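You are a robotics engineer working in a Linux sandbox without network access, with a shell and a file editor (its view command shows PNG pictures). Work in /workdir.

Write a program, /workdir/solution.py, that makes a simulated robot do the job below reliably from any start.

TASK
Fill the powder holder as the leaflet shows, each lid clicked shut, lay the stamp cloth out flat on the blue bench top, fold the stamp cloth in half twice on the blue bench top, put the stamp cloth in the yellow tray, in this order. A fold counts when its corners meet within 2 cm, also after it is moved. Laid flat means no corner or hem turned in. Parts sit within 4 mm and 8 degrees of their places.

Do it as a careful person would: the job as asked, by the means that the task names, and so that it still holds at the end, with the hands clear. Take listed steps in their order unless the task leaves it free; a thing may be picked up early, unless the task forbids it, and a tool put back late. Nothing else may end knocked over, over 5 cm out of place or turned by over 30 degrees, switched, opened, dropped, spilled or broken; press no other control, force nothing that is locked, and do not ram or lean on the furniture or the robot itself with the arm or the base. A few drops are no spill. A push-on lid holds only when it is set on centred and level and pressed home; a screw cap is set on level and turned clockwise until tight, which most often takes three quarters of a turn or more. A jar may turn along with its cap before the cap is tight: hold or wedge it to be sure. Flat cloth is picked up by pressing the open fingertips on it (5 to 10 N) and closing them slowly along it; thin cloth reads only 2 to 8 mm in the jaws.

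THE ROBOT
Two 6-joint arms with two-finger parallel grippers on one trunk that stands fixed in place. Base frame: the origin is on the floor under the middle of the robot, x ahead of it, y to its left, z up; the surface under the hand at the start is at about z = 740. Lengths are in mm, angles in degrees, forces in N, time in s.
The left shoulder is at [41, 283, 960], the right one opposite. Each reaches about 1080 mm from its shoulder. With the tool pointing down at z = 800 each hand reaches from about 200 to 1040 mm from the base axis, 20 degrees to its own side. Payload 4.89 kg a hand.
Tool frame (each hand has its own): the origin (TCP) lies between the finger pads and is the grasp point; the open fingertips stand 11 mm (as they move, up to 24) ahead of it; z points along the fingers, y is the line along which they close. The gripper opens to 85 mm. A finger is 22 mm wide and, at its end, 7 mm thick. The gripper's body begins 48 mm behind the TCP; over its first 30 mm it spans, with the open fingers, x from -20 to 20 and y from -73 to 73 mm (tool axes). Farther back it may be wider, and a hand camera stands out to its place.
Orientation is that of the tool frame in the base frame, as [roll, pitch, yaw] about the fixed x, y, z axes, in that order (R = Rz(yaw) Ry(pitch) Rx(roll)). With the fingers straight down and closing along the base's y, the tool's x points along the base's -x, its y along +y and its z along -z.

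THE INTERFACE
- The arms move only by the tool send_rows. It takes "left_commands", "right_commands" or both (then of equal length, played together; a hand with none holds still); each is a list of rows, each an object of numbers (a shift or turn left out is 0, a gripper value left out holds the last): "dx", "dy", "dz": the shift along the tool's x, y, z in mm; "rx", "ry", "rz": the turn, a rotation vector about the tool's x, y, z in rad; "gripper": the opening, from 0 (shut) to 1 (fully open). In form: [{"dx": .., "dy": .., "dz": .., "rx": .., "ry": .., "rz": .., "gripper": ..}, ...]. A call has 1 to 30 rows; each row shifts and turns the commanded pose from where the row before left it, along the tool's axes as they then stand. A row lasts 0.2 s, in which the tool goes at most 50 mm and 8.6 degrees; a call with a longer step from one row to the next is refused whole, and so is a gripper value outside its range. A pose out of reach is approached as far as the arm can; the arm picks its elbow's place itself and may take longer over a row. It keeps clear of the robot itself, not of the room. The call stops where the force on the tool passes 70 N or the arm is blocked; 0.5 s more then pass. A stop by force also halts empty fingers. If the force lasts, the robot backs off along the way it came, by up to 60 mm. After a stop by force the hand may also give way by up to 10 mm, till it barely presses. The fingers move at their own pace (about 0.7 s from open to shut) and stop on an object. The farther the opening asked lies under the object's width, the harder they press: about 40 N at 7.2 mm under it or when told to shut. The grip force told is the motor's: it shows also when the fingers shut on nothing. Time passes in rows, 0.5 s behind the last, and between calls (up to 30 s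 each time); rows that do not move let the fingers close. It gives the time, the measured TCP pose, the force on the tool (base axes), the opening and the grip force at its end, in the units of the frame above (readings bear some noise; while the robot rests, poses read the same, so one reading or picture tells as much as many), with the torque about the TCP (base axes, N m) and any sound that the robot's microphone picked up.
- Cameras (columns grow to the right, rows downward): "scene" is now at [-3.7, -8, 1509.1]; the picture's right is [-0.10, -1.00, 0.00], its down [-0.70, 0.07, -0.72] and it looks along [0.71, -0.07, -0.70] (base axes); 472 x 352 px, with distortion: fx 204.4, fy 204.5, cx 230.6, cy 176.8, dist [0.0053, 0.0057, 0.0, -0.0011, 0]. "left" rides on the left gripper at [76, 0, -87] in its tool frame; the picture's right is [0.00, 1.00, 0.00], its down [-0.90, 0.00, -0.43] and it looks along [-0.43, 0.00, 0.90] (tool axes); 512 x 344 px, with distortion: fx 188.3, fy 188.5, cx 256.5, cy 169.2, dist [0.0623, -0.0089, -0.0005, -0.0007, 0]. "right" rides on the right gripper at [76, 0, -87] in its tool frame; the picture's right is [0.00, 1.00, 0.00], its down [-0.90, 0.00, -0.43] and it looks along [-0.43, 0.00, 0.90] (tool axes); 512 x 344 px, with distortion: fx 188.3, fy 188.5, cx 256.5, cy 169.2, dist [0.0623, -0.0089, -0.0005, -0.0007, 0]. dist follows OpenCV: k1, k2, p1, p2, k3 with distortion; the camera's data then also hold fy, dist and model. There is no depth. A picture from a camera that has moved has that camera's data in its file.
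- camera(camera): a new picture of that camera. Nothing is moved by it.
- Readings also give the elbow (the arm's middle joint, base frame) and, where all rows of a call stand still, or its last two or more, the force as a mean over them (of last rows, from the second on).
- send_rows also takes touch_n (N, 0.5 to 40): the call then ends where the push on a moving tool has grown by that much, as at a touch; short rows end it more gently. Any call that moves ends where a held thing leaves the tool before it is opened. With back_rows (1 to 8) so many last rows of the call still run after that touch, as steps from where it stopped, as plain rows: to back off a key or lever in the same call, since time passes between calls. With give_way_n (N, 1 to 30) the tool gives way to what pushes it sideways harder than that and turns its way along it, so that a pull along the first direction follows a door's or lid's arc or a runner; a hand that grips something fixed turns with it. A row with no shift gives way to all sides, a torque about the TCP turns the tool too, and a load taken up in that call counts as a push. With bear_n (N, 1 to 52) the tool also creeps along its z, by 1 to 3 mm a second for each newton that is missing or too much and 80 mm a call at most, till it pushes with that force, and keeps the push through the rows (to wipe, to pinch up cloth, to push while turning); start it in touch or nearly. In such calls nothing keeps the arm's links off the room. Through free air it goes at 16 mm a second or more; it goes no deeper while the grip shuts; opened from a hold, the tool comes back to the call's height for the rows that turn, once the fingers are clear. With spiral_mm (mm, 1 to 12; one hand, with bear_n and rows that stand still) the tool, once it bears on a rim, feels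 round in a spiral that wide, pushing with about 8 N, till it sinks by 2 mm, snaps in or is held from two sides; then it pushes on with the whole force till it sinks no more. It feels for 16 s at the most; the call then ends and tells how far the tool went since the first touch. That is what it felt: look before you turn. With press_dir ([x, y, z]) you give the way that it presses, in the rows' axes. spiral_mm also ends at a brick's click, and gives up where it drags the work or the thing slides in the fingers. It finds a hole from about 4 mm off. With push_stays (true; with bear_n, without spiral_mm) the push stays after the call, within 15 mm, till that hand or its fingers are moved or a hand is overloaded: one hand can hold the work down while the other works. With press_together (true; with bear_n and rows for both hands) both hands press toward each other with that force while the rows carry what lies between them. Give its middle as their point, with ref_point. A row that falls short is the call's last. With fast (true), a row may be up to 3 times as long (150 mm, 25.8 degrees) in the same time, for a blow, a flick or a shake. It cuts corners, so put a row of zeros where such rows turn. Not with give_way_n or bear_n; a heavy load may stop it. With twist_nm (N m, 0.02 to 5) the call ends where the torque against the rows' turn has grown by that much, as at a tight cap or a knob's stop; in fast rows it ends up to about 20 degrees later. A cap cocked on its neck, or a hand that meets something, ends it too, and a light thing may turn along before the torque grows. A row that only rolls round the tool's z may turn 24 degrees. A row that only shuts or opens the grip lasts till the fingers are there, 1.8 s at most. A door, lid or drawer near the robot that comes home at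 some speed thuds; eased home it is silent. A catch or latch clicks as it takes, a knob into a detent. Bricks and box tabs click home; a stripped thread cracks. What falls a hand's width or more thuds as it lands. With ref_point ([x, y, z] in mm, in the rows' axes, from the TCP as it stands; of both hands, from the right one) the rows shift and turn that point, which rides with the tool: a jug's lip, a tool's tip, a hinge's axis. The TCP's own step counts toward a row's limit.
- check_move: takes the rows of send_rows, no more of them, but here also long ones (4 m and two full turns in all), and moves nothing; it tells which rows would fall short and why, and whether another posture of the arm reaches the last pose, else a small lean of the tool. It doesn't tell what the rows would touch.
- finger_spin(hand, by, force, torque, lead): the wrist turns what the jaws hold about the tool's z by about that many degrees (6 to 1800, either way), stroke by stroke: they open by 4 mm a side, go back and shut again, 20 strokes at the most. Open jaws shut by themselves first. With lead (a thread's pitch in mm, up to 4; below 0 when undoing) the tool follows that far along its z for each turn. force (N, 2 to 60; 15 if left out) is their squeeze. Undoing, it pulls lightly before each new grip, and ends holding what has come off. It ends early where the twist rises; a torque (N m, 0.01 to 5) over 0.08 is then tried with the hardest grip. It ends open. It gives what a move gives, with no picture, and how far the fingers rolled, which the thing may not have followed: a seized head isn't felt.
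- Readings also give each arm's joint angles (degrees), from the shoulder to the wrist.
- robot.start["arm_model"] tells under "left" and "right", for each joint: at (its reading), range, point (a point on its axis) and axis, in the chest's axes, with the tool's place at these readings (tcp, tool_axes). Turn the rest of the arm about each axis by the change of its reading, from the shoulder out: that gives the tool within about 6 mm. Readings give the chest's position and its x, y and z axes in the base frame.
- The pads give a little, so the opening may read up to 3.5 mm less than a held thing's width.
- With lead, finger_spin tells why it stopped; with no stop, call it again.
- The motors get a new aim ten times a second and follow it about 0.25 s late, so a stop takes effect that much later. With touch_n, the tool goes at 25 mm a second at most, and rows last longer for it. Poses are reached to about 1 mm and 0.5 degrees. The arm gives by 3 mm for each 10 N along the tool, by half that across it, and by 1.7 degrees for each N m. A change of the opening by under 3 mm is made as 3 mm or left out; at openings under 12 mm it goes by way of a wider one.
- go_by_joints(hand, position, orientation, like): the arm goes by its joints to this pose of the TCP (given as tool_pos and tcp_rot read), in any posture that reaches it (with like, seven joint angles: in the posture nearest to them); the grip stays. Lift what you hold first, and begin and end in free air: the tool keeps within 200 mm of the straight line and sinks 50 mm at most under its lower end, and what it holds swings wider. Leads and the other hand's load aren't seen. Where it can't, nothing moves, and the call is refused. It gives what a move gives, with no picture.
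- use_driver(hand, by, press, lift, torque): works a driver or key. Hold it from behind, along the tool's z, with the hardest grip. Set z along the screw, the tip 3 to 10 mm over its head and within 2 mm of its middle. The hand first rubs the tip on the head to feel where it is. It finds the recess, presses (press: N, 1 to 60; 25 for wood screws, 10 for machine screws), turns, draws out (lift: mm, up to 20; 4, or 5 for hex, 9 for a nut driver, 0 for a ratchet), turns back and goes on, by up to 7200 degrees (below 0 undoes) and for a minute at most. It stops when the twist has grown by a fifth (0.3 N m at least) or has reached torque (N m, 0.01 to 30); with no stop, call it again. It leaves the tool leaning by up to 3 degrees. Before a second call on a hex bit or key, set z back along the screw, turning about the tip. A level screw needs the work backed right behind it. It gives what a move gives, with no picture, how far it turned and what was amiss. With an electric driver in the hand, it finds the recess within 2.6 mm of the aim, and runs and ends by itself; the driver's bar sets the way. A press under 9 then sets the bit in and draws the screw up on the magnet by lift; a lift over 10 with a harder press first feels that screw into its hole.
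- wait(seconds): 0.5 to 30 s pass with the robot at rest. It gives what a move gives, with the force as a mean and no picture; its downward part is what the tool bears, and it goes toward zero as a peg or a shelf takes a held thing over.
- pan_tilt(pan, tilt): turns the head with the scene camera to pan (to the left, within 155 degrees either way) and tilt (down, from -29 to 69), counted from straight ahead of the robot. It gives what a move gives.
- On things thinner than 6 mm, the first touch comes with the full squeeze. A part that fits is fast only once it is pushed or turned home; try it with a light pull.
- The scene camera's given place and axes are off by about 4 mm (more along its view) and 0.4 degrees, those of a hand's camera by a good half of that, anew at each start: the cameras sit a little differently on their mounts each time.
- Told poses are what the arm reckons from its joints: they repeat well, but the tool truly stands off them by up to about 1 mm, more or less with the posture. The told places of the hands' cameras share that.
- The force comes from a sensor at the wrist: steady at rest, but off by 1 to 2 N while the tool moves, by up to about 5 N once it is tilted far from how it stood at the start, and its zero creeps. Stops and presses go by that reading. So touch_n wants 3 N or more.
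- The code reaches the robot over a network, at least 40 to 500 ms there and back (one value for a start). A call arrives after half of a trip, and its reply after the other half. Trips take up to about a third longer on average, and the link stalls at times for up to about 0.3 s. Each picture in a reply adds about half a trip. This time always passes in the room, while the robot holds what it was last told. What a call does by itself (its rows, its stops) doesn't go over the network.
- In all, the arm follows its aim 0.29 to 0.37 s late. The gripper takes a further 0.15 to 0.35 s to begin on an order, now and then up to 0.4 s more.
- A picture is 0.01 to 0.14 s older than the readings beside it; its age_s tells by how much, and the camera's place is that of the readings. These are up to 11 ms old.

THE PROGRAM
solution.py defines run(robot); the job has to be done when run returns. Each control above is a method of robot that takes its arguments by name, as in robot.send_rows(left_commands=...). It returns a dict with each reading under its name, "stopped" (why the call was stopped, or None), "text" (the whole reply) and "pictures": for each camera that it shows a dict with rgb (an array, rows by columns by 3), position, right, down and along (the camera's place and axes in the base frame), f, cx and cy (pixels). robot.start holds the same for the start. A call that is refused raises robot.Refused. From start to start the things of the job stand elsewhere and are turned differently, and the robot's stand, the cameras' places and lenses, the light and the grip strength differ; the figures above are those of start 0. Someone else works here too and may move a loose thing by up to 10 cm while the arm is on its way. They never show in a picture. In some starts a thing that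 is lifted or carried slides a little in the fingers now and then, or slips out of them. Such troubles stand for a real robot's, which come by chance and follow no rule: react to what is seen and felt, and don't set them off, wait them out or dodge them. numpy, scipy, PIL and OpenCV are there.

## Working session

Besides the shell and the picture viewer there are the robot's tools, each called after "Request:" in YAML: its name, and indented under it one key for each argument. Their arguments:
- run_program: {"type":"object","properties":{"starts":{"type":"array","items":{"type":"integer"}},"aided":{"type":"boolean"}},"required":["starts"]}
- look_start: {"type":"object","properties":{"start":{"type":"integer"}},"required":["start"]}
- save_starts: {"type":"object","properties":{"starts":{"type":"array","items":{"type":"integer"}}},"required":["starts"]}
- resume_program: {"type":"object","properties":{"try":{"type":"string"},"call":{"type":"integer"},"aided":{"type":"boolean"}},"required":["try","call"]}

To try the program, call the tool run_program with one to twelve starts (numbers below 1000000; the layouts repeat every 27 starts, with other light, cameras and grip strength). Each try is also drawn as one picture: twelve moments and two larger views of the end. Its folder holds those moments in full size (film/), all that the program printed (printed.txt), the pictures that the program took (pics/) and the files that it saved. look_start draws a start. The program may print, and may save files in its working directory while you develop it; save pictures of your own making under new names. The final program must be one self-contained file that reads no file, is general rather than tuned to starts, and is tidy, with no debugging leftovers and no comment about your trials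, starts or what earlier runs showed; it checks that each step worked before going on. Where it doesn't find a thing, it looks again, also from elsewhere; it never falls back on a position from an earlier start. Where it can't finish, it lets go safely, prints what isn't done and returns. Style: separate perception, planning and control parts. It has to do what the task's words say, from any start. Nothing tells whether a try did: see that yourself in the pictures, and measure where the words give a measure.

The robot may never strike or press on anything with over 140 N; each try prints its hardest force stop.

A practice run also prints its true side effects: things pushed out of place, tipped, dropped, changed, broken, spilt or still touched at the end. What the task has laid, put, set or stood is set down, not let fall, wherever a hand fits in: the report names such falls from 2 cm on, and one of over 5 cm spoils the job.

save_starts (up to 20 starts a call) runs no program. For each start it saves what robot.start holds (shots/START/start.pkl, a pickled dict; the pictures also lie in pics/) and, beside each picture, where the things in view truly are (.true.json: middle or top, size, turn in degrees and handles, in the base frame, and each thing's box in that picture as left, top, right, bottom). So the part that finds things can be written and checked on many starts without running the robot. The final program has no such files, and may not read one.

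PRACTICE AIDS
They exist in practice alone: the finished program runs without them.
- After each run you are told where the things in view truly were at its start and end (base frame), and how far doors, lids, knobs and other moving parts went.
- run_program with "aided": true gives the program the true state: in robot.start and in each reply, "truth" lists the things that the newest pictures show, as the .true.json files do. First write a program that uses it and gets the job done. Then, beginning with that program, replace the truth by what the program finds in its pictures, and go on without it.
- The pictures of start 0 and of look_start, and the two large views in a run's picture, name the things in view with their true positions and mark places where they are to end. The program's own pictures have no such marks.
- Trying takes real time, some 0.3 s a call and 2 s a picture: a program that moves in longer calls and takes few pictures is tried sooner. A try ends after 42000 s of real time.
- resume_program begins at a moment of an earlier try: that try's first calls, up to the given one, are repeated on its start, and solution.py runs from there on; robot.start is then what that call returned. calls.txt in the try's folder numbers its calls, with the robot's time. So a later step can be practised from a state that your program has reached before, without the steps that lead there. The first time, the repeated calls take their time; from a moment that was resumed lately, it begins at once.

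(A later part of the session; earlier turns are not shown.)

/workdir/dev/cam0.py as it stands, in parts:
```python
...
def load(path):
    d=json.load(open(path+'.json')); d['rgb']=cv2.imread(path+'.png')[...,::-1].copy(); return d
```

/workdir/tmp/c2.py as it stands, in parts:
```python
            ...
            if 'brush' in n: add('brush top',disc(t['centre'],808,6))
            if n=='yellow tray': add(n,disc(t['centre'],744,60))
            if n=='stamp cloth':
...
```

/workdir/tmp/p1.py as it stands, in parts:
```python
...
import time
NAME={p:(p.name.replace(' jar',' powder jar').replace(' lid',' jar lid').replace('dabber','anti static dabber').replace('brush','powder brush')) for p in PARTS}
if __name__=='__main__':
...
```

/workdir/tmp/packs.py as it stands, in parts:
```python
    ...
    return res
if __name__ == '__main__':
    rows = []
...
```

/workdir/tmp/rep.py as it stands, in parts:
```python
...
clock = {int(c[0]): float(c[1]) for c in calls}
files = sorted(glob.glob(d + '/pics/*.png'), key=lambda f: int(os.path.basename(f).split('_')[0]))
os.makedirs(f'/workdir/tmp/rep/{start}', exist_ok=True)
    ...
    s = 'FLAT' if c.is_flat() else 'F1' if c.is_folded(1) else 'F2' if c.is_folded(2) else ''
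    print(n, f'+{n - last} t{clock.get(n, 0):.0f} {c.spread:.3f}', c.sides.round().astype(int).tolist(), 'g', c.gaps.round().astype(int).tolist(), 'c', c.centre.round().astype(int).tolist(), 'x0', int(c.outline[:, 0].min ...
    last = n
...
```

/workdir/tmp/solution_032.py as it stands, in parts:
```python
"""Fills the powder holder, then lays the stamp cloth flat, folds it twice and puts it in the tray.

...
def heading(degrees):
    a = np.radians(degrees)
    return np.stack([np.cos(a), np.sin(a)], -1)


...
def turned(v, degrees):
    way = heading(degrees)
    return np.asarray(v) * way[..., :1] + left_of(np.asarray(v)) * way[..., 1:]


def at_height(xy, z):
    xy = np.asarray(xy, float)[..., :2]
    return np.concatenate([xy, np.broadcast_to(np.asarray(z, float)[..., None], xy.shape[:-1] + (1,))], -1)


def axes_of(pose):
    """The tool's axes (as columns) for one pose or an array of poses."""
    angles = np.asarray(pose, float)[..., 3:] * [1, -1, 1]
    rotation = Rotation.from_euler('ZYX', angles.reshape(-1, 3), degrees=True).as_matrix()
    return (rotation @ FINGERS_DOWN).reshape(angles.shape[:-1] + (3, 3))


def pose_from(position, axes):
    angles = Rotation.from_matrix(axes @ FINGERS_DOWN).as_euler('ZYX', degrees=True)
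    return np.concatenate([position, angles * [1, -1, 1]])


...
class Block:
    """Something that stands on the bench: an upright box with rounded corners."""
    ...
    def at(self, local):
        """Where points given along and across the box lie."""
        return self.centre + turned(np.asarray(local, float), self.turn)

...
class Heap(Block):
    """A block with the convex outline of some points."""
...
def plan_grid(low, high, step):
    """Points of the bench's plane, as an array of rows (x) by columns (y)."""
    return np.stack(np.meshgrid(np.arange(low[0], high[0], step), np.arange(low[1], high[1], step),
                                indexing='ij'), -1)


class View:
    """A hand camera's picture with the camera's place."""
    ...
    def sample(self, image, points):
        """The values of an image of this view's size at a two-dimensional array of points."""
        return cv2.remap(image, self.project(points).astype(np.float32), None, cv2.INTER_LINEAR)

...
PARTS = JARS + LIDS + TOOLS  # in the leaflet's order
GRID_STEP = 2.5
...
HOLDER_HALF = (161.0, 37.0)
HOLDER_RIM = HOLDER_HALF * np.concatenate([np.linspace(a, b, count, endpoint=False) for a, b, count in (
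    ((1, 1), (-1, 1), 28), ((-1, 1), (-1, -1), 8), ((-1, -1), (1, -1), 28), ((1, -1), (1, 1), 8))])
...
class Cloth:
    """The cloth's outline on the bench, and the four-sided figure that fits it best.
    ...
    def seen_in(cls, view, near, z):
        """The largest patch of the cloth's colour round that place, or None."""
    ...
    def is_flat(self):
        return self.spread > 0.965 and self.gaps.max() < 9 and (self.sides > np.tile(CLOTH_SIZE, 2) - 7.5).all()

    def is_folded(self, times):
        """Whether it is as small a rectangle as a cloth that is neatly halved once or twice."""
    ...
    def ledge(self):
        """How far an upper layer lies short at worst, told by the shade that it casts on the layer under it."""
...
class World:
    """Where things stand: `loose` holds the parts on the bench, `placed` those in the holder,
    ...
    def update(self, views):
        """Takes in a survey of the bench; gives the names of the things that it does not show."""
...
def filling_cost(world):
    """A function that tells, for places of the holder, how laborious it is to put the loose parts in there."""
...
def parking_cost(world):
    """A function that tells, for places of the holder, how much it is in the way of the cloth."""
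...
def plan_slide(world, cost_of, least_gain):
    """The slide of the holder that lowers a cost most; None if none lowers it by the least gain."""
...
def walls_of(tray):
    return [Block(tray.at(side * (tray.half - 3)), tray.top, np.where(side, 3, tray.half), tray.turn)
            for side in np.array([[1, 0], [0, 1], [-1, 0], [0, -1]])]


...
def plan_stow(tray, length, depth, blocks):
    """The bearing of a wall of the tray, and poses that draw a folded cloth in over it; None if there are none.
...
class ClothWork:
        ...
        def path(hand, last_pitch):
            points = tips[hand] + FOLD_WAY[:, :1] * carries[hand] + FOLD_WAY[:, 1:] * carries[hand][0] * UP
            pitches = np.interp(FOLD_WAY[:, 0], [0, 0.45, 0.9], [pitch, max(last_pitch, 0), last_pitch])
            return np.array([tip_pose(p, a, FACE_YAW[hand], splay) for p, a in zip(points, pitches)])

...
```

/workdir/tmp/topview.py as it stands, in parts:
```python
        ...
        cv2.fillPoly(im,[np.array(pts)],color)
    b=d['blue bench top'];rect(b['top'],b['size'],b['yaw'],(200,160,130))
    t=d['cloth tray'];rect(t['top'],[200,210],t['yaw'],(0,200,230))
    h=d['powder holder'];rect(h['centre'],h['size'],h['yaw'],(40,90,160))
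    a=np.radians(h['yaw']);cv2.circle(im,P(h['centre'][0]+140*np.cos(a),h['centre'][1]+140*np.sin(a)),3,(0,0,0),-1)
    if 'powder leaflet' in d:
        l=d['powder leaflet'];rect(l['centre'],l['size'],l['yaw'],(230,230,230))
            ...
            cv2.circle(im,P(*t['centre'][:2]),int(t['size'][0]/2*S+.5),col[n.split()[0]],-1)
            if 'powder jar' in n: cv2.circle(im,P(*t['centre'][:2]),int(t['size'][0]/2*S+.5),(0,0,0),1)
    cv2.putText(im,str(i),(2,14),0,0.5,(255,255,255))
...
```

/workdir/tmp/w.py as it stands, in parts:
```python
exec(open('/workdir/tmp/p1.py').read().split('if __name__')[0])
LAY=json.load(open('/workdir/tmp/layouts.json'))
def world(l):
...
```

```bash
cd /workdir && (timeout 500 python3 tmp/rep.py 032 683 | cut -c1-150)
```

```text
257 +257 t537 0.291 [186, 175, 48, 175] g [18, 50, 13, 11] c [733, -131] x0 615  
273 +16 t578 0.572 [267, 155, 199, 224] g [21, 11, 21, 11] c [753, 10] x0 631  
290 +17 t620 0.661 [242, 160, 249, 237] g [13, 23, 10, 12] c [752, 11] x0 637  
298 +8 t638 0.716 [236, 183, 248, 252] g [12, 22, 5, 9] c [685, 31] x0 574  
313 +15 t673 0.834 [247, 246, 249, 242] g [4, 2, 6, 4] c [791, 12] x0 667  
329 +16 t706 0.860 [223, 245, 295, 253] g [3, 5, 5, 28] c [766, 31] x0 612  
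337 +8 t733 0.966 [291, 246, 286, 241] g [4, 7, 3, 11] c [725, 61] x0 579  
352 +15 t774 0.981 [291, 243, 296, 244] g [14, 3, 2, 4] c [759, 6] x0 605  
358 +6 t791 0.830 [308, 243, 189, 271] g [23, 4, 2, 9] c [702, -106] x0 578  
360 +2 t796 0.851 [314, 245, 193, 273] g [28, 4, 2, 10] c [702, -112] x0 576  
367 +7 t806 0.967 [306, 247, 273, 247] g [21, 5, 2, 27] c [728, -112] x0 575  
375 +8 t823 0.997 [294, 247, 295, 246] g [11, 4, 3, 5] c [767, -112] x0 586  
391 +16 t877 0.874 [297, 210, 293, 217] g [4, 9, 11, 5] c [725, 28] x0 615  
405 +14 t911 0.456 [221, 156, 139, 244] g [42, 7, 17, 35] c [805, 79] x0 698  
412 +7 t926 0.450 [177, 230, 239, 145] g [23, 36, 8, 41] c [806, 77] x0 700  
424 +12 t959 0.450 [176, 230, 239, 144] g [24, 35, 9, 41] c [806, 77] x0 700  
431 +7 t978 0.445 [157, 233, 246, 156] g [38, 36, 12, 37] c [807, 75] x0 703  
439 +8 t1007 0.456 [165, 230, 247, 153] g [31, 35, 9, 40] c [803, 72] x0 695  
446 +7 t1024 0.407 [97, 211, 244, 171] g [13, 16, 16, 20] c [658, 66] x0 570  
461 +15 t1062 0.468 [271, 237, 162, 124] g [22, 8, 29, 15] c [830, 14] x0 702  
463 +2 t1071 0.464 [272, 236, 155, 131] g [24, 7, 28, 17] c [829, 15] x0 702  
479 +16 t1110 0.535 [197, 125, 248, 236] g [3, 9, 3, 20] c [778, 24] x0 637  
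486 +7 t1126 0.535 [246, 209, 118, 242] g [13, 4, 12, 7] c [778, 27] x0 636 l23 
502 +16 t1164 0.695 [192, 245, 250, 214] g [24, 14, 11, 11] c [755, 16] x0 623  
516 +14 t1196 0.382 [328, 106, 191, 193] g [50, 18, 27, 56] c [784, -81] x0 660  
531 +15 t1229 0.853 [239, 246, 269, 242] g [6, 9, 8, 6] c [748, 11] x0 610  
539 +8 t1248 0.873 [262, 244, 262, 242] g [9, 4, 4, 14] c [712, -5] x0 579  
553 +14 t1279 0.978 [293, 239, 293, 249] g [15, 2, 6, 6] c [761, 8] x0 611  
568 +15 t1321 0.987 [293, 240, 294, 249] g [13, 2, 2, 5] c [757, 4] x0 607  
575 +7 t1339 0.966 [289, 249, 286, 239] g [1, 8, 9, 3] c [724, -7] x0 575  
589 +14 t1383 0.980 [292, 244, 293, 243] g [6, 8, 5, 4] c [762, 9] x0 615  FLAT
600 +11 t0 0.984 [291, 245, 295, 243] g [6, 7, 4, 4] c [791, -13] x0 644  FLAT
602 +2 t0 0.985 [291, 246, 294, 242] g [5, 7, 4, 4] c [791, -12] x0 643  FLAT
609 +7 t0 0.983 [292, 245, 294, 243] g [6, 8, 5, 8] c [731, -13] x0 583  FLAT
617 +8 t0 0.507 [247, 148, 249, 149] g [4, 2, 4, 3] c [810, -12] x0 735 l0 F1
625 +8 t0 0.495 [244, 148, 247, 147] g [6, 6, 7, 4] c [703, 15] x0 578 l11 F1
633 +8 t0 0.253 [148, 126, 150, 121] g [7, 3, 4, 4] c [776, 13] x0 713 l8 F2
635 none
642 +9 t0 0.254 [148, 126, 151, 122] g [7, 3, 3, 4] c [636, 12] x0 574 l8 F2
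654 +12 t0 0.248 [141, 129, 149, 120] g [4, 8, 7, 3] c [889, -412] x0 816 l0 F2
```

```bash
cd /workdir && ls runs/032_start683/pics | tail -8; python3 - <<'E'
import glob,json,os
import numpy as np, cv2
from PIL import Image
G = {}; exec(open('/workdir/tmp/solution_032.py').read(), G); globals().update({k: v for k, v in G.items() if not k.startswith('__')})
d='/workdir/runs/032_start683/pics/'
tiles=[]
for n,c,z in ((617,(810,-12),742),(633,(776,13),743),(642,(636,12),743),(654,(889,-412),747)):
    f=glob.glob(d+f'{n}_*.png')[0]
    j=json.load(open(f[:-4]+'.json')); j['rgb']=np.array(Image.open(f).convert('RGB'))
    v=View(j); c=np.array(c,float); r=140 if n==617 else 105
    g=plan_grid(c-r,c+r,2*r/480)[:480,:480]
    img=v.sample(v.rgb,at_height(g,z))[::-1,::-1].astype(float)
    img=((img-30)*1.9).clip(0,255).astype(np.uint8).copy(); cv2.putText(img,str(n),(4,24),0,.8,(255,255,0),2); tiles.append(img)
Image.fromarray(np.vstack([np.hstack(tiles[:2]),np.hstack(tiles[2:])])).save('/workdir/tmp/v683.png')
E
```

```text
633_left.json
633_left.png
635_right.json
635_right.png
642_left.json
642_left.png
654_right.json
654_right.png
```

View /workdir/tmp/v683.png

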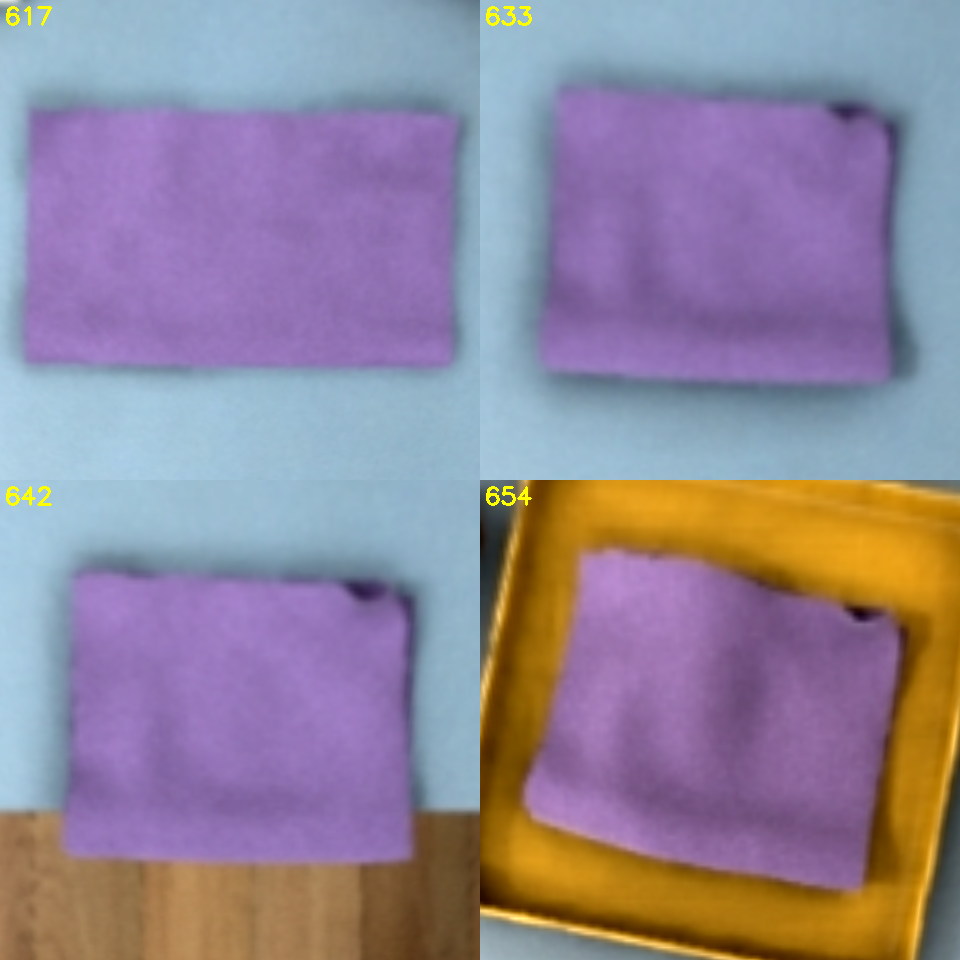

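```bash
cd /workdir && cat > tmp/fin.py <<'E'
import sys, glob, json, os
import numpy as np, cv2
from PIL import Image
G = {}; exec(open('/workdir/tmp/solution_032.py').read(), G); globals().update({k: v for k, v in G.items() if not k.startswith('__')})
truth={678:11,680:14,681:15,682:17,683:36,684:8,685:7,686:9,687:11,688:13,689:11,676:20,672:16,673:18,668:16}
tiles=[]
for d in sorted(glob.glob('/workdir/runs/026_start*')+glob.glob('/workdir/runs/032_start*')):
    st=int(d[-3:])
    files = sorted(glob.glob(d + '/pics/*.png'), key=lambda f: int(os.path.basename(f).split('_')[0]))
    f=files[-1]
    if st in (674,679): continue
    first=[x for x in files if x.endswith('_right.png')][1]
    def load(f):
        j = json.load(open(f[:-4] + '.json')); j['rgb'] = np.array(Image.open(f).convert('RGB')); return j
    j=load(f); v=View(j, View(load(first)).cast); p=np.array(j['position'])
    c=Cloth.seen_in(v,np.array([p[0]+70,p[1]]),747)
    # rectangle misfit
    rect=cv2.minAreaRect(c.outline); fill=cv2.contourArea(c.outline)/np.prod(rect[1])
    print(st, truth.get(st,'<=13'), f'{c.spread:.3f}', c.sides.round(1).tolist(), 'g', c.gaps.round().astype(int).tolist(), 'l',c.ledge(), 'size',c.size.round(1), 'fill %.3f'%fill, 'skew', (c.sides[:2]-c.sides[2:]).round(1))
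    g=plan_grid(c.centre-105,c.centre+105,210/250)[:250,:250]
    img=((v.sample(v.rgb,at_height(g,747))[::-1,::-1].astype(float)-30)*1.7).clip(0,255).astype(np.uint8).copy(); cv2.putText(img,f'{st} {truth.get(st,"")}',(4,18),0,.6,(255,255,255),2); tiles.append(img)
while len(tiles)%6: tiles.append(tiles[0]*0)
Image.fromarray(np.vstack([np.hstack(tiles[k:k+6]) for k in range(0,len(tiles),6)])).save('/workdir/tmp/fin.png')
E
python3 tmp/fin.py
```

```text
666 <=13 0.238 [141.2, 121.8, 145.2, 118.8] g [1, 5, 4, 4] l 8 size [146.6 124.8] fill 0.942 skew [-4.  3.]
667 <=13 0.238 [148.3, 119.9, 144.4, 115.2] g [4, 3, 2, 4] l 0 size [148.  120.7] fill 0.964 skew [4.  4.7]
668 16 0.243 [144.7, 124.4, 147.1, 118.2] g [4, 2, 7, 2] l 0 size [149.  124.4] fill 0.948 skew [-2.4  6.3]
669 <=13 0.242 [142.7, 124.3, 145.1, 120.2] g [1, 2, 7, 3] l 8 size [149.  124.1] fill 0.949 skew [-2.4  4. ]
670 <=13 0.249 [150.7, 123.7, 148.9, 117.2] g [5, 4, 4, 5] l 8 size [151.6 124.2] fill 0.957 skew [1.8 6.4]
671 <=13 0.241 [142.3, 122.5, 146.2, 119.5] g [1, 4, 3, 3] l 0 size [148.5 123.2] fill 0.953 skew [-3.8  3. ]
672 16 0.244 [148.1, 124.2, 145.0, 118.3] g [4, 3, 6, 3] l 8 size [150.3 124.4] fill 0.946 skew [3.1 6. ]
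673 18 0.240 [144.3, 122.1, 141.4, 122.0] g [4, 3, 3, 4] l 0 size [149.  122.9] fill 0.949 skew [2.9 0. ]
675 <=13 0.244 [150.1, 120.7, 144.0, 120.7] g [7, 2, 4, 4] l 0 size [150.4 122.9] fill 0.958 skew [ 6.1 -0. ]
676 20 0.238 [147.7, 118.2, 144.1, 118.6] g [4, 6, 3, 5] l 0 size [149.4 121.4] fill 0.952 skew [ 3.6 -0.4]
677 <=13 0.241 [144.8, 118.8, 147.4, 119.9] g [1, 3, 3, 2] l 0 size [147.8 121.2] fill 0.973 skew [-2.6 -1.1]
678 11 0.236 [147.0, 117.4, 143.5, 117.8] g [5, 2, 3, 3] l 0 size [147.6 119.9] fill 0.965 skew [ 3.5 -0.3]
680 14 0.245 [142.0, 123.0, 146.4, 123.8] g [3, 6, 1, 9] l 8 size [149.5 127.3] fill 0.933 skew [-4.5 -0.7]
681 15 0.240 [140.9, 119.9, 145.3, 122.9] g [4, 5, 2, 4] l 0 size [147.6 124.1] fill 0.949 skew [-4.4 -3. ]
682 17 0.240 [141.6, 119.7, 148.0, 119.9] g [4, 6, 2, 6] l 8 size [151.2 123.4] fill 0.931 skew [-6.4 -0.2]
683 36 0.242 [139.1, 126.9, 147.4, 118.7] g [4, 8, 7, 4] l 0 size [150.8 127. ] fill 0.914 skew [-8.3  8.2]
684 8 0.248 [150.0, 120.2, 147.3, 122.0] g [3, 4, 3, 4] l 0 size [150.6 123.1] fill 0.969 skew [ 2.7 -1.8]
685 7 0.232 [144.2, 118.5, 141.4, 117.7] g [2, 3, 4, 6] l 0 size [148.2 120.6] fill 0.943 skew [2.9 0.9]
686 9 0.242 [148.4, 119.7, 144.5, 119.2] g [3, 3, 2, 4] l 0 size [149.2 121.6] fill 0.965 skew [3.9 0.6]
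687 11 0.233 [140.6, 121.6, 142.3, 117.7] g [1, 4, 3, 5] l 8 size [143.9 124.7] fill 0.941 skew [-1.8  3.9]
688 13 0.237 [141.4, 117.6, 146.1, 122.6] g [5, 4, 2, 6] l 9 size [146.7 124.9] fill 0.939 skew [-4.7 -5. ]
689 11 0.233 [142.6, 120.2, 142.1, 117.2] g [2, 4, 2, 4] l 0 size [147.9 121.4] fill 0.941 skew [0.5 3. ]
```

View /workdir/tmp/fin.png

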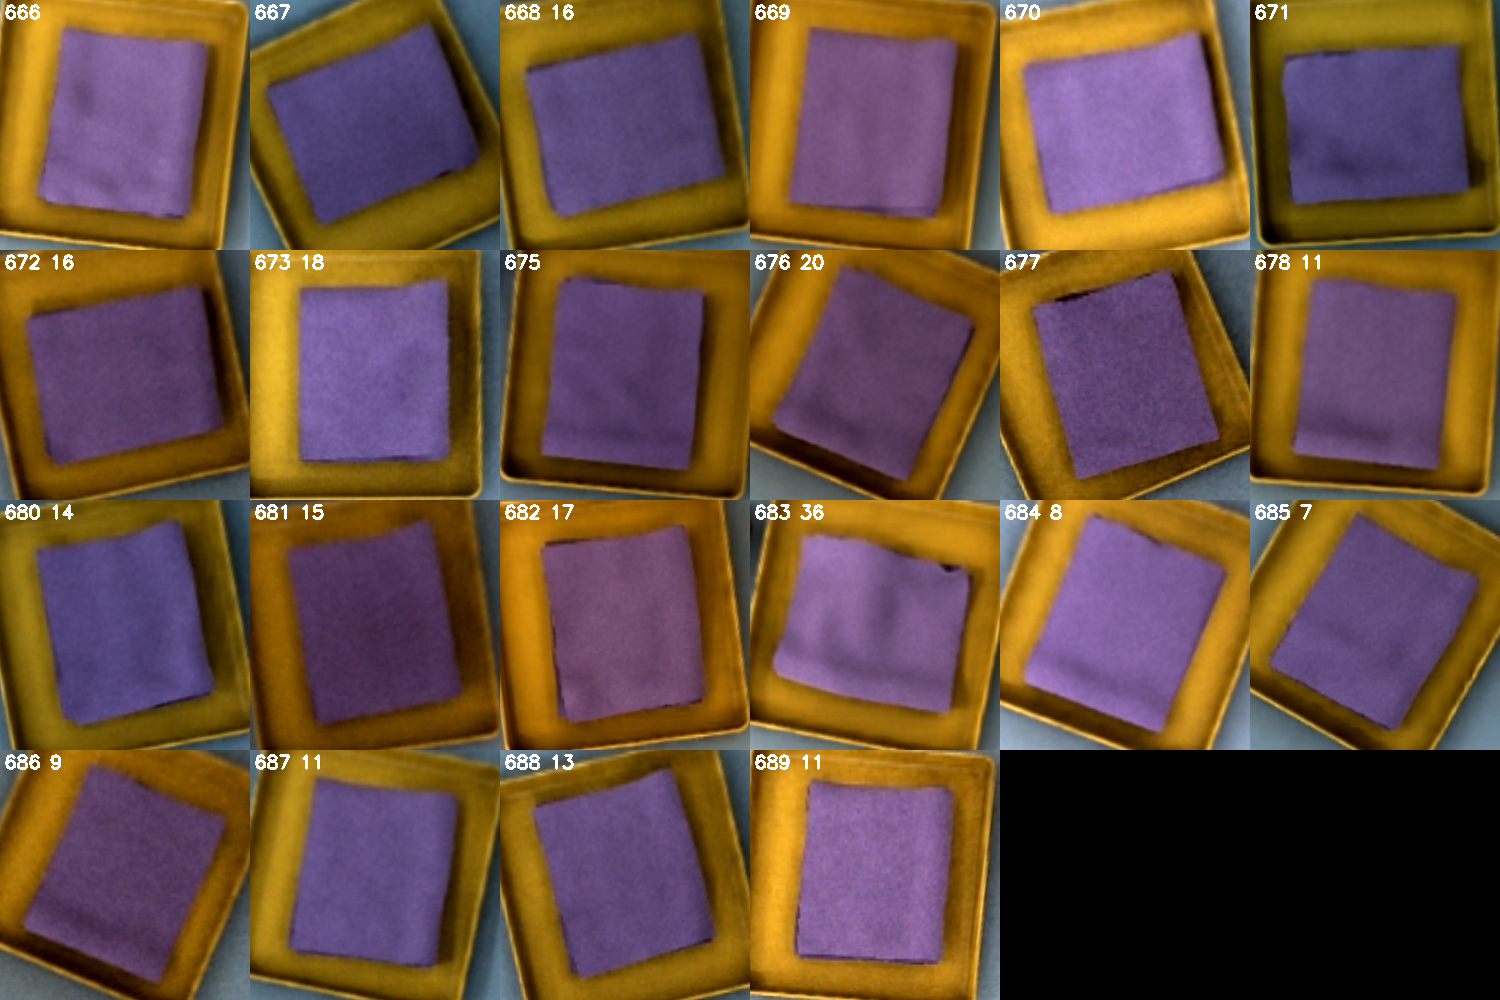

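```bash
cd /workdir && cat > tmp/skew.py <<'E'
import sys, glob, json, os
import numpy as np, cv2
from PIL import Image
G = {}; exec(open('/workdir/tmp/solution_032.py').read(), G); globals().update({k: v for k, v in G.items() if not k.startswith('__')})
def load(f):
    j = json.load(open(f[:-4] + '.json')); j['rgb'] = np.array(Image.open(f).convert('RGB')); return j
for d in sorted(glob.glob('/workdir/runs/032_start*')):
    st=int(d[-3:])
    files = sorted(glob.glob(d + '/pics/*.png'), key=lambda f: int(os.path.basename(f).split('_')[0]))
    cast={}; out=[]
    for f in files[:260]:
        n=int(os.path.basename(f).split('_')[0]); hand=os.path.basename(f).split('_')[1][:-4]
        if hand=='scene' or n==0: continue
        j=json.load(open(f[:-4]+'.json'))
        if hand not in cast: cast[hand]=View(load(f)).cast
        p=np.array(j['position'])
        if abs(p[2]-1127)>4: continue
        v=View(load(f),cast[hand]); tray=p[1]<-300
        c=Cloth.seen_in(v,np.array([750,p[1]]),747 if tray else 742)
        if c is None or not c.whole: continue
        sk=np.abs(c.sides[:2]-c.sides[2:]).sum()
        out.append('FL' if c.is_flat() else 'F1' if c.is_folded(1) else f'F2{"T" if tray else ""}({sk:.0f})' if c.is_folded(2) else f'T!{c.sides.round().astype(int).tolist()}g{c.gaps.max():.0f}l{c.ledge()}' if tray else
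                   f'!{c.sides.round().astype(int).tolist()}g{c.gaps.max():.0f}l{c.ledge()}' if out and out[-1][0]=='F' else '.')
        if len(out)>70: break
    print(st,' '.join(out).replace('. ','.').replace(', ',','))
E
timeout 550 python3 tmp/skew.py
```

```text
678 ...FL FL FL F1 F1 F2(6) F2(5) F2T(3)
679 ....FL FL FL F1 F1 F2(3) F2(1) F2(1) F2(1) F2(3) F2(1) F2(2) F2(3) F2(2) F2(4) F2(2) F2(1) F2(2) F2(5) F2(4) F2(3) F2(1) F2(3) F2(4) F2(4) F2(5) F2(5) F2(4) F2(4) F2(3) F2(3) F2(3) F2(2) F2(5) F2(5) F2(2) F2(4) F2(2) F2(3) F2(2) F2(5) F2(4) F2(4) F2(4) F2(6)
680 .......F1 F1 F2(3) F2(3) F2T(5)
681 ...FL FL F1 ![248,148,248,149]g4l14 F2(6) F2(3) F2T(7)
682 ........................FL FL F1 F1 F2(0) F2(3) F2T(7)
683 ...........................FL FL FL F1 F1 F2(7) F2(7) F2T(17)
684 ...FL ![294,241,293,238]g9l0 ..F1 F1 F2(2) F2(1) F2T(4)
685 ........FL FL FL F1 F1 F2(5) F2(3) F2T(3)
686 ...FL FL FL F1 F1 F2(2) F2(4) F2T(4)
687 ....FL FL F1 F1 F2(1) F2(2) F2T(7)
688 ......FL ![296,247,294,247]g12l0 FL FL F1 F1 F2(3) F2(1) F2(5) F2(2) F2T(11)
689 ....FL FL FL F1 F1 F2(6) F2(5) F2T(3)
```

```bash
cd /workdir && grep -n "def find_tray" -A14 src/c1_parts_sight.py; grep -n "def find_leaflet" -A16 src/c1_parts_sight.py; grep -n "def find_bench" -A16 src/c1_parts_sight.py; grep -n "^HOLDER\|^HOLES\|^EDGE_R\|^GRID" src/*.py; sed -n 76,120p dev/sim.py | cut -c1-200
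```

```text
112:def find_tray(views, grid):
113-    points = largest_patch(blend(views, 'yellow', grid, BENCH_Z + 20) > 0.5, grid, 20000)
114-    return None if points is None else box_round(points, BENCH_Z + 22)
115-
116-
117-def find_heap(views, grid):
118-    points = largest_patch(blend(views, 'purple', grid, BENCH_Z + 6) > 0.35, grid, 4000)
119-    return None if points is None else Heap(points, BENCH_Z + 30)
120-
121-
122-def find_holder(views, grid, placed):
123-    """The holder with the placed parts, as a block that is turned from its first hole toward its last; or None."""
124-    wood = blend(views, 'wood', grid, HOLDER_Z)
125-    marks = [(wood, HOLDER_RIM[::3] * [0.97, 0.87]), (-wood, HOLDER_RIM[::3] * [1.05, 1.22])]
126-    marks += [(0.3 * disc_scores(views, colour, DOT_RADIUS, grid, HOLDER_Z).clip(0), dot[None])
101:def find_leaflet(views, grid):
102-    """Blocks that step up along the leaflet's sloping face."""
103-    points = largest_patch(blend(views, 'paper', grid, BENCH_Z + 5) > 0.5, grid, 12000)
104-    if points is None:
105-        return []
106-    foot = np.percentile(points[:, 0], 2) - 2
107-    right, left = np.percentile(points[points[:, 0] < foot + 30, 1], [0, 100])
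108-    return [Block((foot + 0.5 * rise + 100, (left + right) / 2), BENCH_Z + rise + 38, (100, (left - right) / 2))
109-            for rise in range(0, 266, 38)]
110-
111-
112-def find_tray(views, grid):
113-    points = largest_patch(blend(views, 'yellow', grid, BENCH_Z + 20) > 0.5, grid, 20000)
114-    return None if points is None else box_round(points, BENCH_Z + 22)
115-
116-
117-def find_heap(views, grid):
83:def find_bench(views):
84-    """The lowest and the highest x and y of the bench top."""
85-    grid = plan_grid((400, -1000), (1400, 1000), 5.0)
86-    points = largest_patch(ndimage.binary_closing(blend(views, 'blue', grid, BENCH_Z) > 0.5, iterations=3), grid, 1e5)
87-    return None if points is None else np.percentile(points, [0.3, 99.7], axis=0)
88-
89-
90-def find_front(view, rough):
91-    """The exact x of the bench's front edge, or None where too little of it shows."""
92-    points = at_height(plan_grid((rough - 16, view.origin[1] - 240), (rough + 16, view.origin[1] + 240), 0.5), BENCH_Z)
93-    colours = view.sample(view.rgb, points)
94-    contrast = colours[-8:].mean(0) - colours[:8].mean(0)
95-    bare = (view.sample(view.likeness('blue'), points[-8:]).min(0) > 0.6) & view.sees(points).all(0)
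96-    bare &= np.linalg.norm(contrast, axis=1) > 25
97-    rise = (ndimage.gaussian_filter1d(colours, 3, axis=0, order=1, mode='nearest') * contrast).sum(-1)
98-    return points[rise[:, bare].mean(1).argmax(), 0, 0] if bare.sum() > 100 else None
99-
src/c1_parts_sight.py:15:GRID_STEP = 2.5
src/c1_parts_sight.py:16:EDGE_ROUNDING = 5.5
src/c1_parts_sight.py:17:HOLDER_Z = 758.0
src/c1_parts_sight.py:18:HOLDER_HALF = (161.0, 37.0)
src/c1_parts_sight.py:19:HOLDER_RIM = HOLDER_HALF * np.concatenate([np.linspace(a, b, count, endpoint=False) for a, b, count in (
src/c1_parts_sight.py:21:HOLES = np.array([[u, 6.0] for u in (-130, -72, -14, 44, 94, 137)])
                    z,miss=s.support(held,s.P[held]); f=s.P[held]
                    if any(b.gap(f)<held.width/2 and f[2]<b.top for b in bl): s.warn('load hits',f.round())
                    if 'spiral_mm' in o and miss<4:
                        p=p+at_height(s.H.at(HOLES[held.hole]),held.seat)-f; s.put(h,p,M); s.s['heard']='snap' if held in LIDS and rng.random()<.7 else None; s.s['stopped']='sank'; break
                    if f[2]<z-1.5: p=p+UP*(z-1.5-f[2]); s.put(h,p,M); s.s['stopped']='touch'; break
                elif o.get('bear_n',0)>30: s.s['heard']='snap'
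        if len(tr)==2 and len(tr['left'])==len(tr['right']) and hands_apart(np.array(tr['left']),np.array(tr['right']),min(s.s['left_width'],s.s['right_width'])).min()<3: s.warn('hands touch',hands_ap
        s.s['clock']+=.2*len(left_commands or right_commands)+.75
        return s.s
    def camera(s,camera):
        p,M=s.frame(camera); s.pics+=1; pic=dict(position=p+M@[76,0,-87],right=M@[0,1,0],down=M@unit([-.9,0,-.43]),along=M@unit([-.43,0,.9]),f=188.3,cx=256.5,cy=169.2,dist=DIST)
        m=s.mount[camera]; A=np.array([pic[k] for k in('right','down','along')]); o=pic['position']+m[:3]@A; A=Ro.from_rotvec(m[3:],degrees=True).as_matrix()@A
        d=RAY@np.float32(A); d=d[:,:2]/np.minimum(d[:,2:],-1e-3); im=np.tile(np.float32(C['wood']*.9),(len(d),1)); at=lambda z:np.float32(o[:2])+d*np.float32(z-o[2])
        def paint(gap,c,z,i=slice(None)): a=np.clip(.5-gap/((o[2]-z)/170),0,1)[:,None]; im[i]=im[i]*(1-a)+a*c
        q=at(740); paint(Block(B,0,(274.5,622)).gap(q),C['blue'],740); paint(Block(s.L+[54,0],0,(150,210)).gap(q),C['white']*.85,740)
        paint(s.Y.gap(at(760)),C['yellow'],760); paint(Heap(s.Q,0).gap(at(742)),C['purple'],742); q=at(758); paint(s.H.gap(q),C['wood'],758)
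        discs=[(758,c,6.5,C[n]) for c,n in zip(s.H.at(DOTS),DOT_COLOURS)]
        for x,f in s.P.items(): discs+=[(f[2]+z,f[:2],x.disc if z==x.height else x.width/2-2*(x in JARS),C[x.colour] if z==x.height else C[x.handle] if x.handle and z<56 else C[x.colour]*.75) for z in
        for z,c,r,col in sorted(discs,key=lambda t:t[0]):
            e=(c-o[:2])/(z-o[2]); i=np.nonzero((abs(d[:,0]-e[0])<(r+4)/(o[2]-z))&(abs(d[:,1]-e[1])<(r+4)/(o[2]-z)))[0]; paint(np.linalg.norm(o[:2]+d[i]*(z-o[2])-c,axis=1)-r,col,z,i)
        pic['rgb']=np.uint8(np.clip(im+rng.normal(size=im.shape)*2,0,255)).reshape(344,512,3); s.s['clock']+=.3
        return dict(pictures={camera:pic},text='',stopped=None,clock=s.s['clock'])
r=R()
if os.path.exists('/workdir/dev/simcloth.py'): exec(open('/workdir/dev/simcloth.py').read())
t0=time.time(); G['run'](r); print(st,'calls',r.n,'pics',r.pics,'clock',round(r.s['clock']),'cpu',round(time.time()-t0),'placed',sum(r.support(p,f)[1]<1.1 for p,f in r.P.items()))
print(open('log.txt').read()[-int(sys.argv[2]) if len(sys.argv)>2 else -60:])
```

```bash
cd /workdir && cat > tmp/park.py <<'E'
"""parking and stowing plans over all layouts: park.py FILE FIRST LAST"""
import sys, json, time, numpy as np, cv2
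G = {}; exec(open(sys.argv[1]).read(), G); globals().update({k: v for k, v in G.items() if not k.startswith('__')})
L=json.load(open('/workdir/tmp/layouts.json'))
NAME={p:(p.name.replace(' jar',' powder jar').replace(' lid',' jar lid').replace('dabber','anti static dabber').replace('brush','powder brush')) for p in PARTS}
def world_of(k,rng,shake):
    T=L[str(k)]; B=np.array(T['blue bench top']['top'][:2]); w=World()
    w.bench=np.array([B-[274.5,622],B+[274.5,622]]); w.grid=plan_grid(w.bench[0]+10,w.bench[1]-10,GRID_STEP); w.front=w.bench[0,0]+5.5
    t=T.get('powder leaflet'); c=np.array(t['centre'][:2]) if t else B+[170,370]
    w.leaflet=[Block((c[0]-70+.5*r+100,c[1]),740+r+38,(100,210)) for r in range(0,266,38)]
    t=T.get('yellow tray') or T.get('cloth tray'); c=np.array(t.get('centre',t.get('top'))[:2]); w.tray=Block(c+rng.normal(size=2),762,(102,102),t['yaw']+rng.normal())
    t=T['stamp cloth']; q=np.array(t['corners'])[:,:2]; w.heap=Heap(np.vstack([q,np.array(t['centre'][:2])+heading(np.arange(0,360,60))*[85,80]]),770)
    t=T['powder holder']; w.holder=Block(t['centre'],758,HOLDER_HALF,t['yaw']); w.loose={p:np.array(T[NAME[p]]['centre'][:2]) for p in PARTS}
    if shake:
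        for name in ('holder','tray')[:shake]:
            b=getattr(w,name); rim=HOLDER_RIM if name=='holder' else 102*np.array([[x,y] for x in(-1,-.5,0,.5,1) for y in(-1,-.5,0,.5,1)])
            room=w.room([o for o in w.blocks() if o is not b])
            for _ in range(60):
                c=b.centre+heading(rng.uniform(0,360))*rng.uniform(20,100); tn=b.turn+rng.uniform(-20,20)
                if room(c+turned(rim,tn)).min()>5: b.centre,b.turn=c,tn; break
    return w
def slides(w,cost,gain):
    for n in range(8):
        s=plan_slide(w,cost,gain)
        if s is None: return n
        w.holder=s.goal
    return 8
if __name__=='__main__':
  for k in range(int(sys.argv[2]),int(sys.argv[3])):
    out=[]
    for shake in (0,1,2):
        rng=np.random.default_rng(k*7+shake); w=world_of(k,rng,shake)
        a=slides(w,filling_cost(w),.7); w.loose={}; w.placed=list(PARTS); b=slides(w,parking_cost(w),.2)
        blocks=[x for x in w.blocks() if x not in(w.heap,w.tray)]+walls_of(w.tray)
        res=[plan_stow(w.tray,l,d,blocks) for l,d in ((101,122),(128,148))]
        rim=w.holder.at(HOLDER_RIM); ins=np.minimum(w.front+350-rim[:,0],250-abs(rim[:,1]-10)).max()
        def pit(r): return 'NONE' if r is None else f'{r[0]:.0f}/{np.degrees(np.arccos(-axes_of(r[1][-1])[2,2])):.0f}'
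        out.append(f'{a}{b} in{max(ins,0):.0f} '+' '.join(map(pit,res)))
    print(k,' | '.join(o.ljust(24) for o in out),flush=True)
E
(OMP_NUM_THREADS=1 timeout 560 python3 tmp/park.py tmp/solution_032.py 0 14 > /tmp/pa.txt 2>&1 & OMP_NUM_THREADS=1 timeout 560 python3 tmp/park.py tmp/solution_032.py 14 27 > /tmp/pb.txt 2>&1; wait); cat /tmp/pa.txt /tmp/pb.txt
```

```text
0 11 in14 -4/28 -4/18      | 11 in0 85/28 85/18       | 11 in0 81/28 81/18      
1 11 in0 67/28 67/18       | 11 in2 66/28 66/18       | 11 in0 46/29 46/20      
2 11 in15 111/28 111/18    | 11 in9 113/28 113/18     | 11 in0 32/29 122/20     
3 11 in3 84/28 84/18       | 11 in5 85/28 85/18       | 11 in13 95/28 95/18     
4 12 in0 NONE NONE         | 21 in0 -0/28 -0/18       | 11 in0 95/28 95/18      
5 11 in0 102/28 102/18     | 11 in2 101/28 101/18     | 11 in2 87/28 87/18      
6 11 in0 99/28 99/18       | 11 in0 97/28 97/18       | 11 in0 105/29 105/20    
7 11 in1 98/28 98/18       | 11 in6 99/28 99/18       | 11 in0 94/28 94/18      
8 11 in20 -9/28 -9/18      | 11 in21 -9/28 -9/18      | 11 in7 NONE NONE        
9 11 in0 68/28 68/18       | 11 in0 69/28 69/18       | 11 in0 154/18 154/20    
10 11 in0 61/28 61/18       | 11 in0 60/28 60/18       | 11 in0 52/28 52/18      
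11 11 in7 70/28 70/18       | 11 in54 67/28 67/18      | 22 in0 84/28 84/18      
12 11 in1 77/28 77/18       | 11 in8 78/28 78/18       | 11 in6 76/28 76/18      
13 11 in2 102/28 102/18     | 11 in0 102/28 102/18     | 11 in0 92/28 92/18      
14 11 in6 86/28 86/18       | 11 in0 85/28 85/18       | 11 in3 79/28 79/18      
15 11 in54 107/28 107/18    | 11 in44 105/28 105/18    | 10 in93 94/28 94/18     
16 11 in0 86/28 86/18       | 11 in0 87/28 87/18       | 11 in0 67/28 67/18      
17 11 in4 144/28 144/18     | 11 in0 145/28 145/18     | 11 in13 62/29 62/20     
18 11 in0 85/28 85/18       | 11 in0 83/28 83/18       | 11 in0 83/29 83/20      
19 21 in0 114/29 114/20     | 21 in0 115/29 115/20     | 11 in8 134/8 134/8      
20 11 in6 98/28 98/18       | 11 in7 99/28 99/18       | 11 in0 93/28 93/18      
21 11 in0 83/28 83/18       | 11 in3 85/28 85/18       | 11 in0 -23/28 -23/20    
22 11 in0 101/28 101/18     | 11 in0 101/28 101/18     | 11 in8 -1/28 -1/18      
23 12 in0 4/28 4/18         | 11 in19 3/28 3/18        | 12 in0 NONE NONE        
24 11 in0 102/28 102/18     | 12 in0 104/28 104/18     | 12 in0 108/28 108/18    
25 01 in0 92/28 92/18       | 01 in0 90/28 90/18       | 01 in0 108/28 108/18    
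26 11 in0 101/28 101/18     | 11 in0 100/28 100/18     | 11 in0 91/28 91/18      
```

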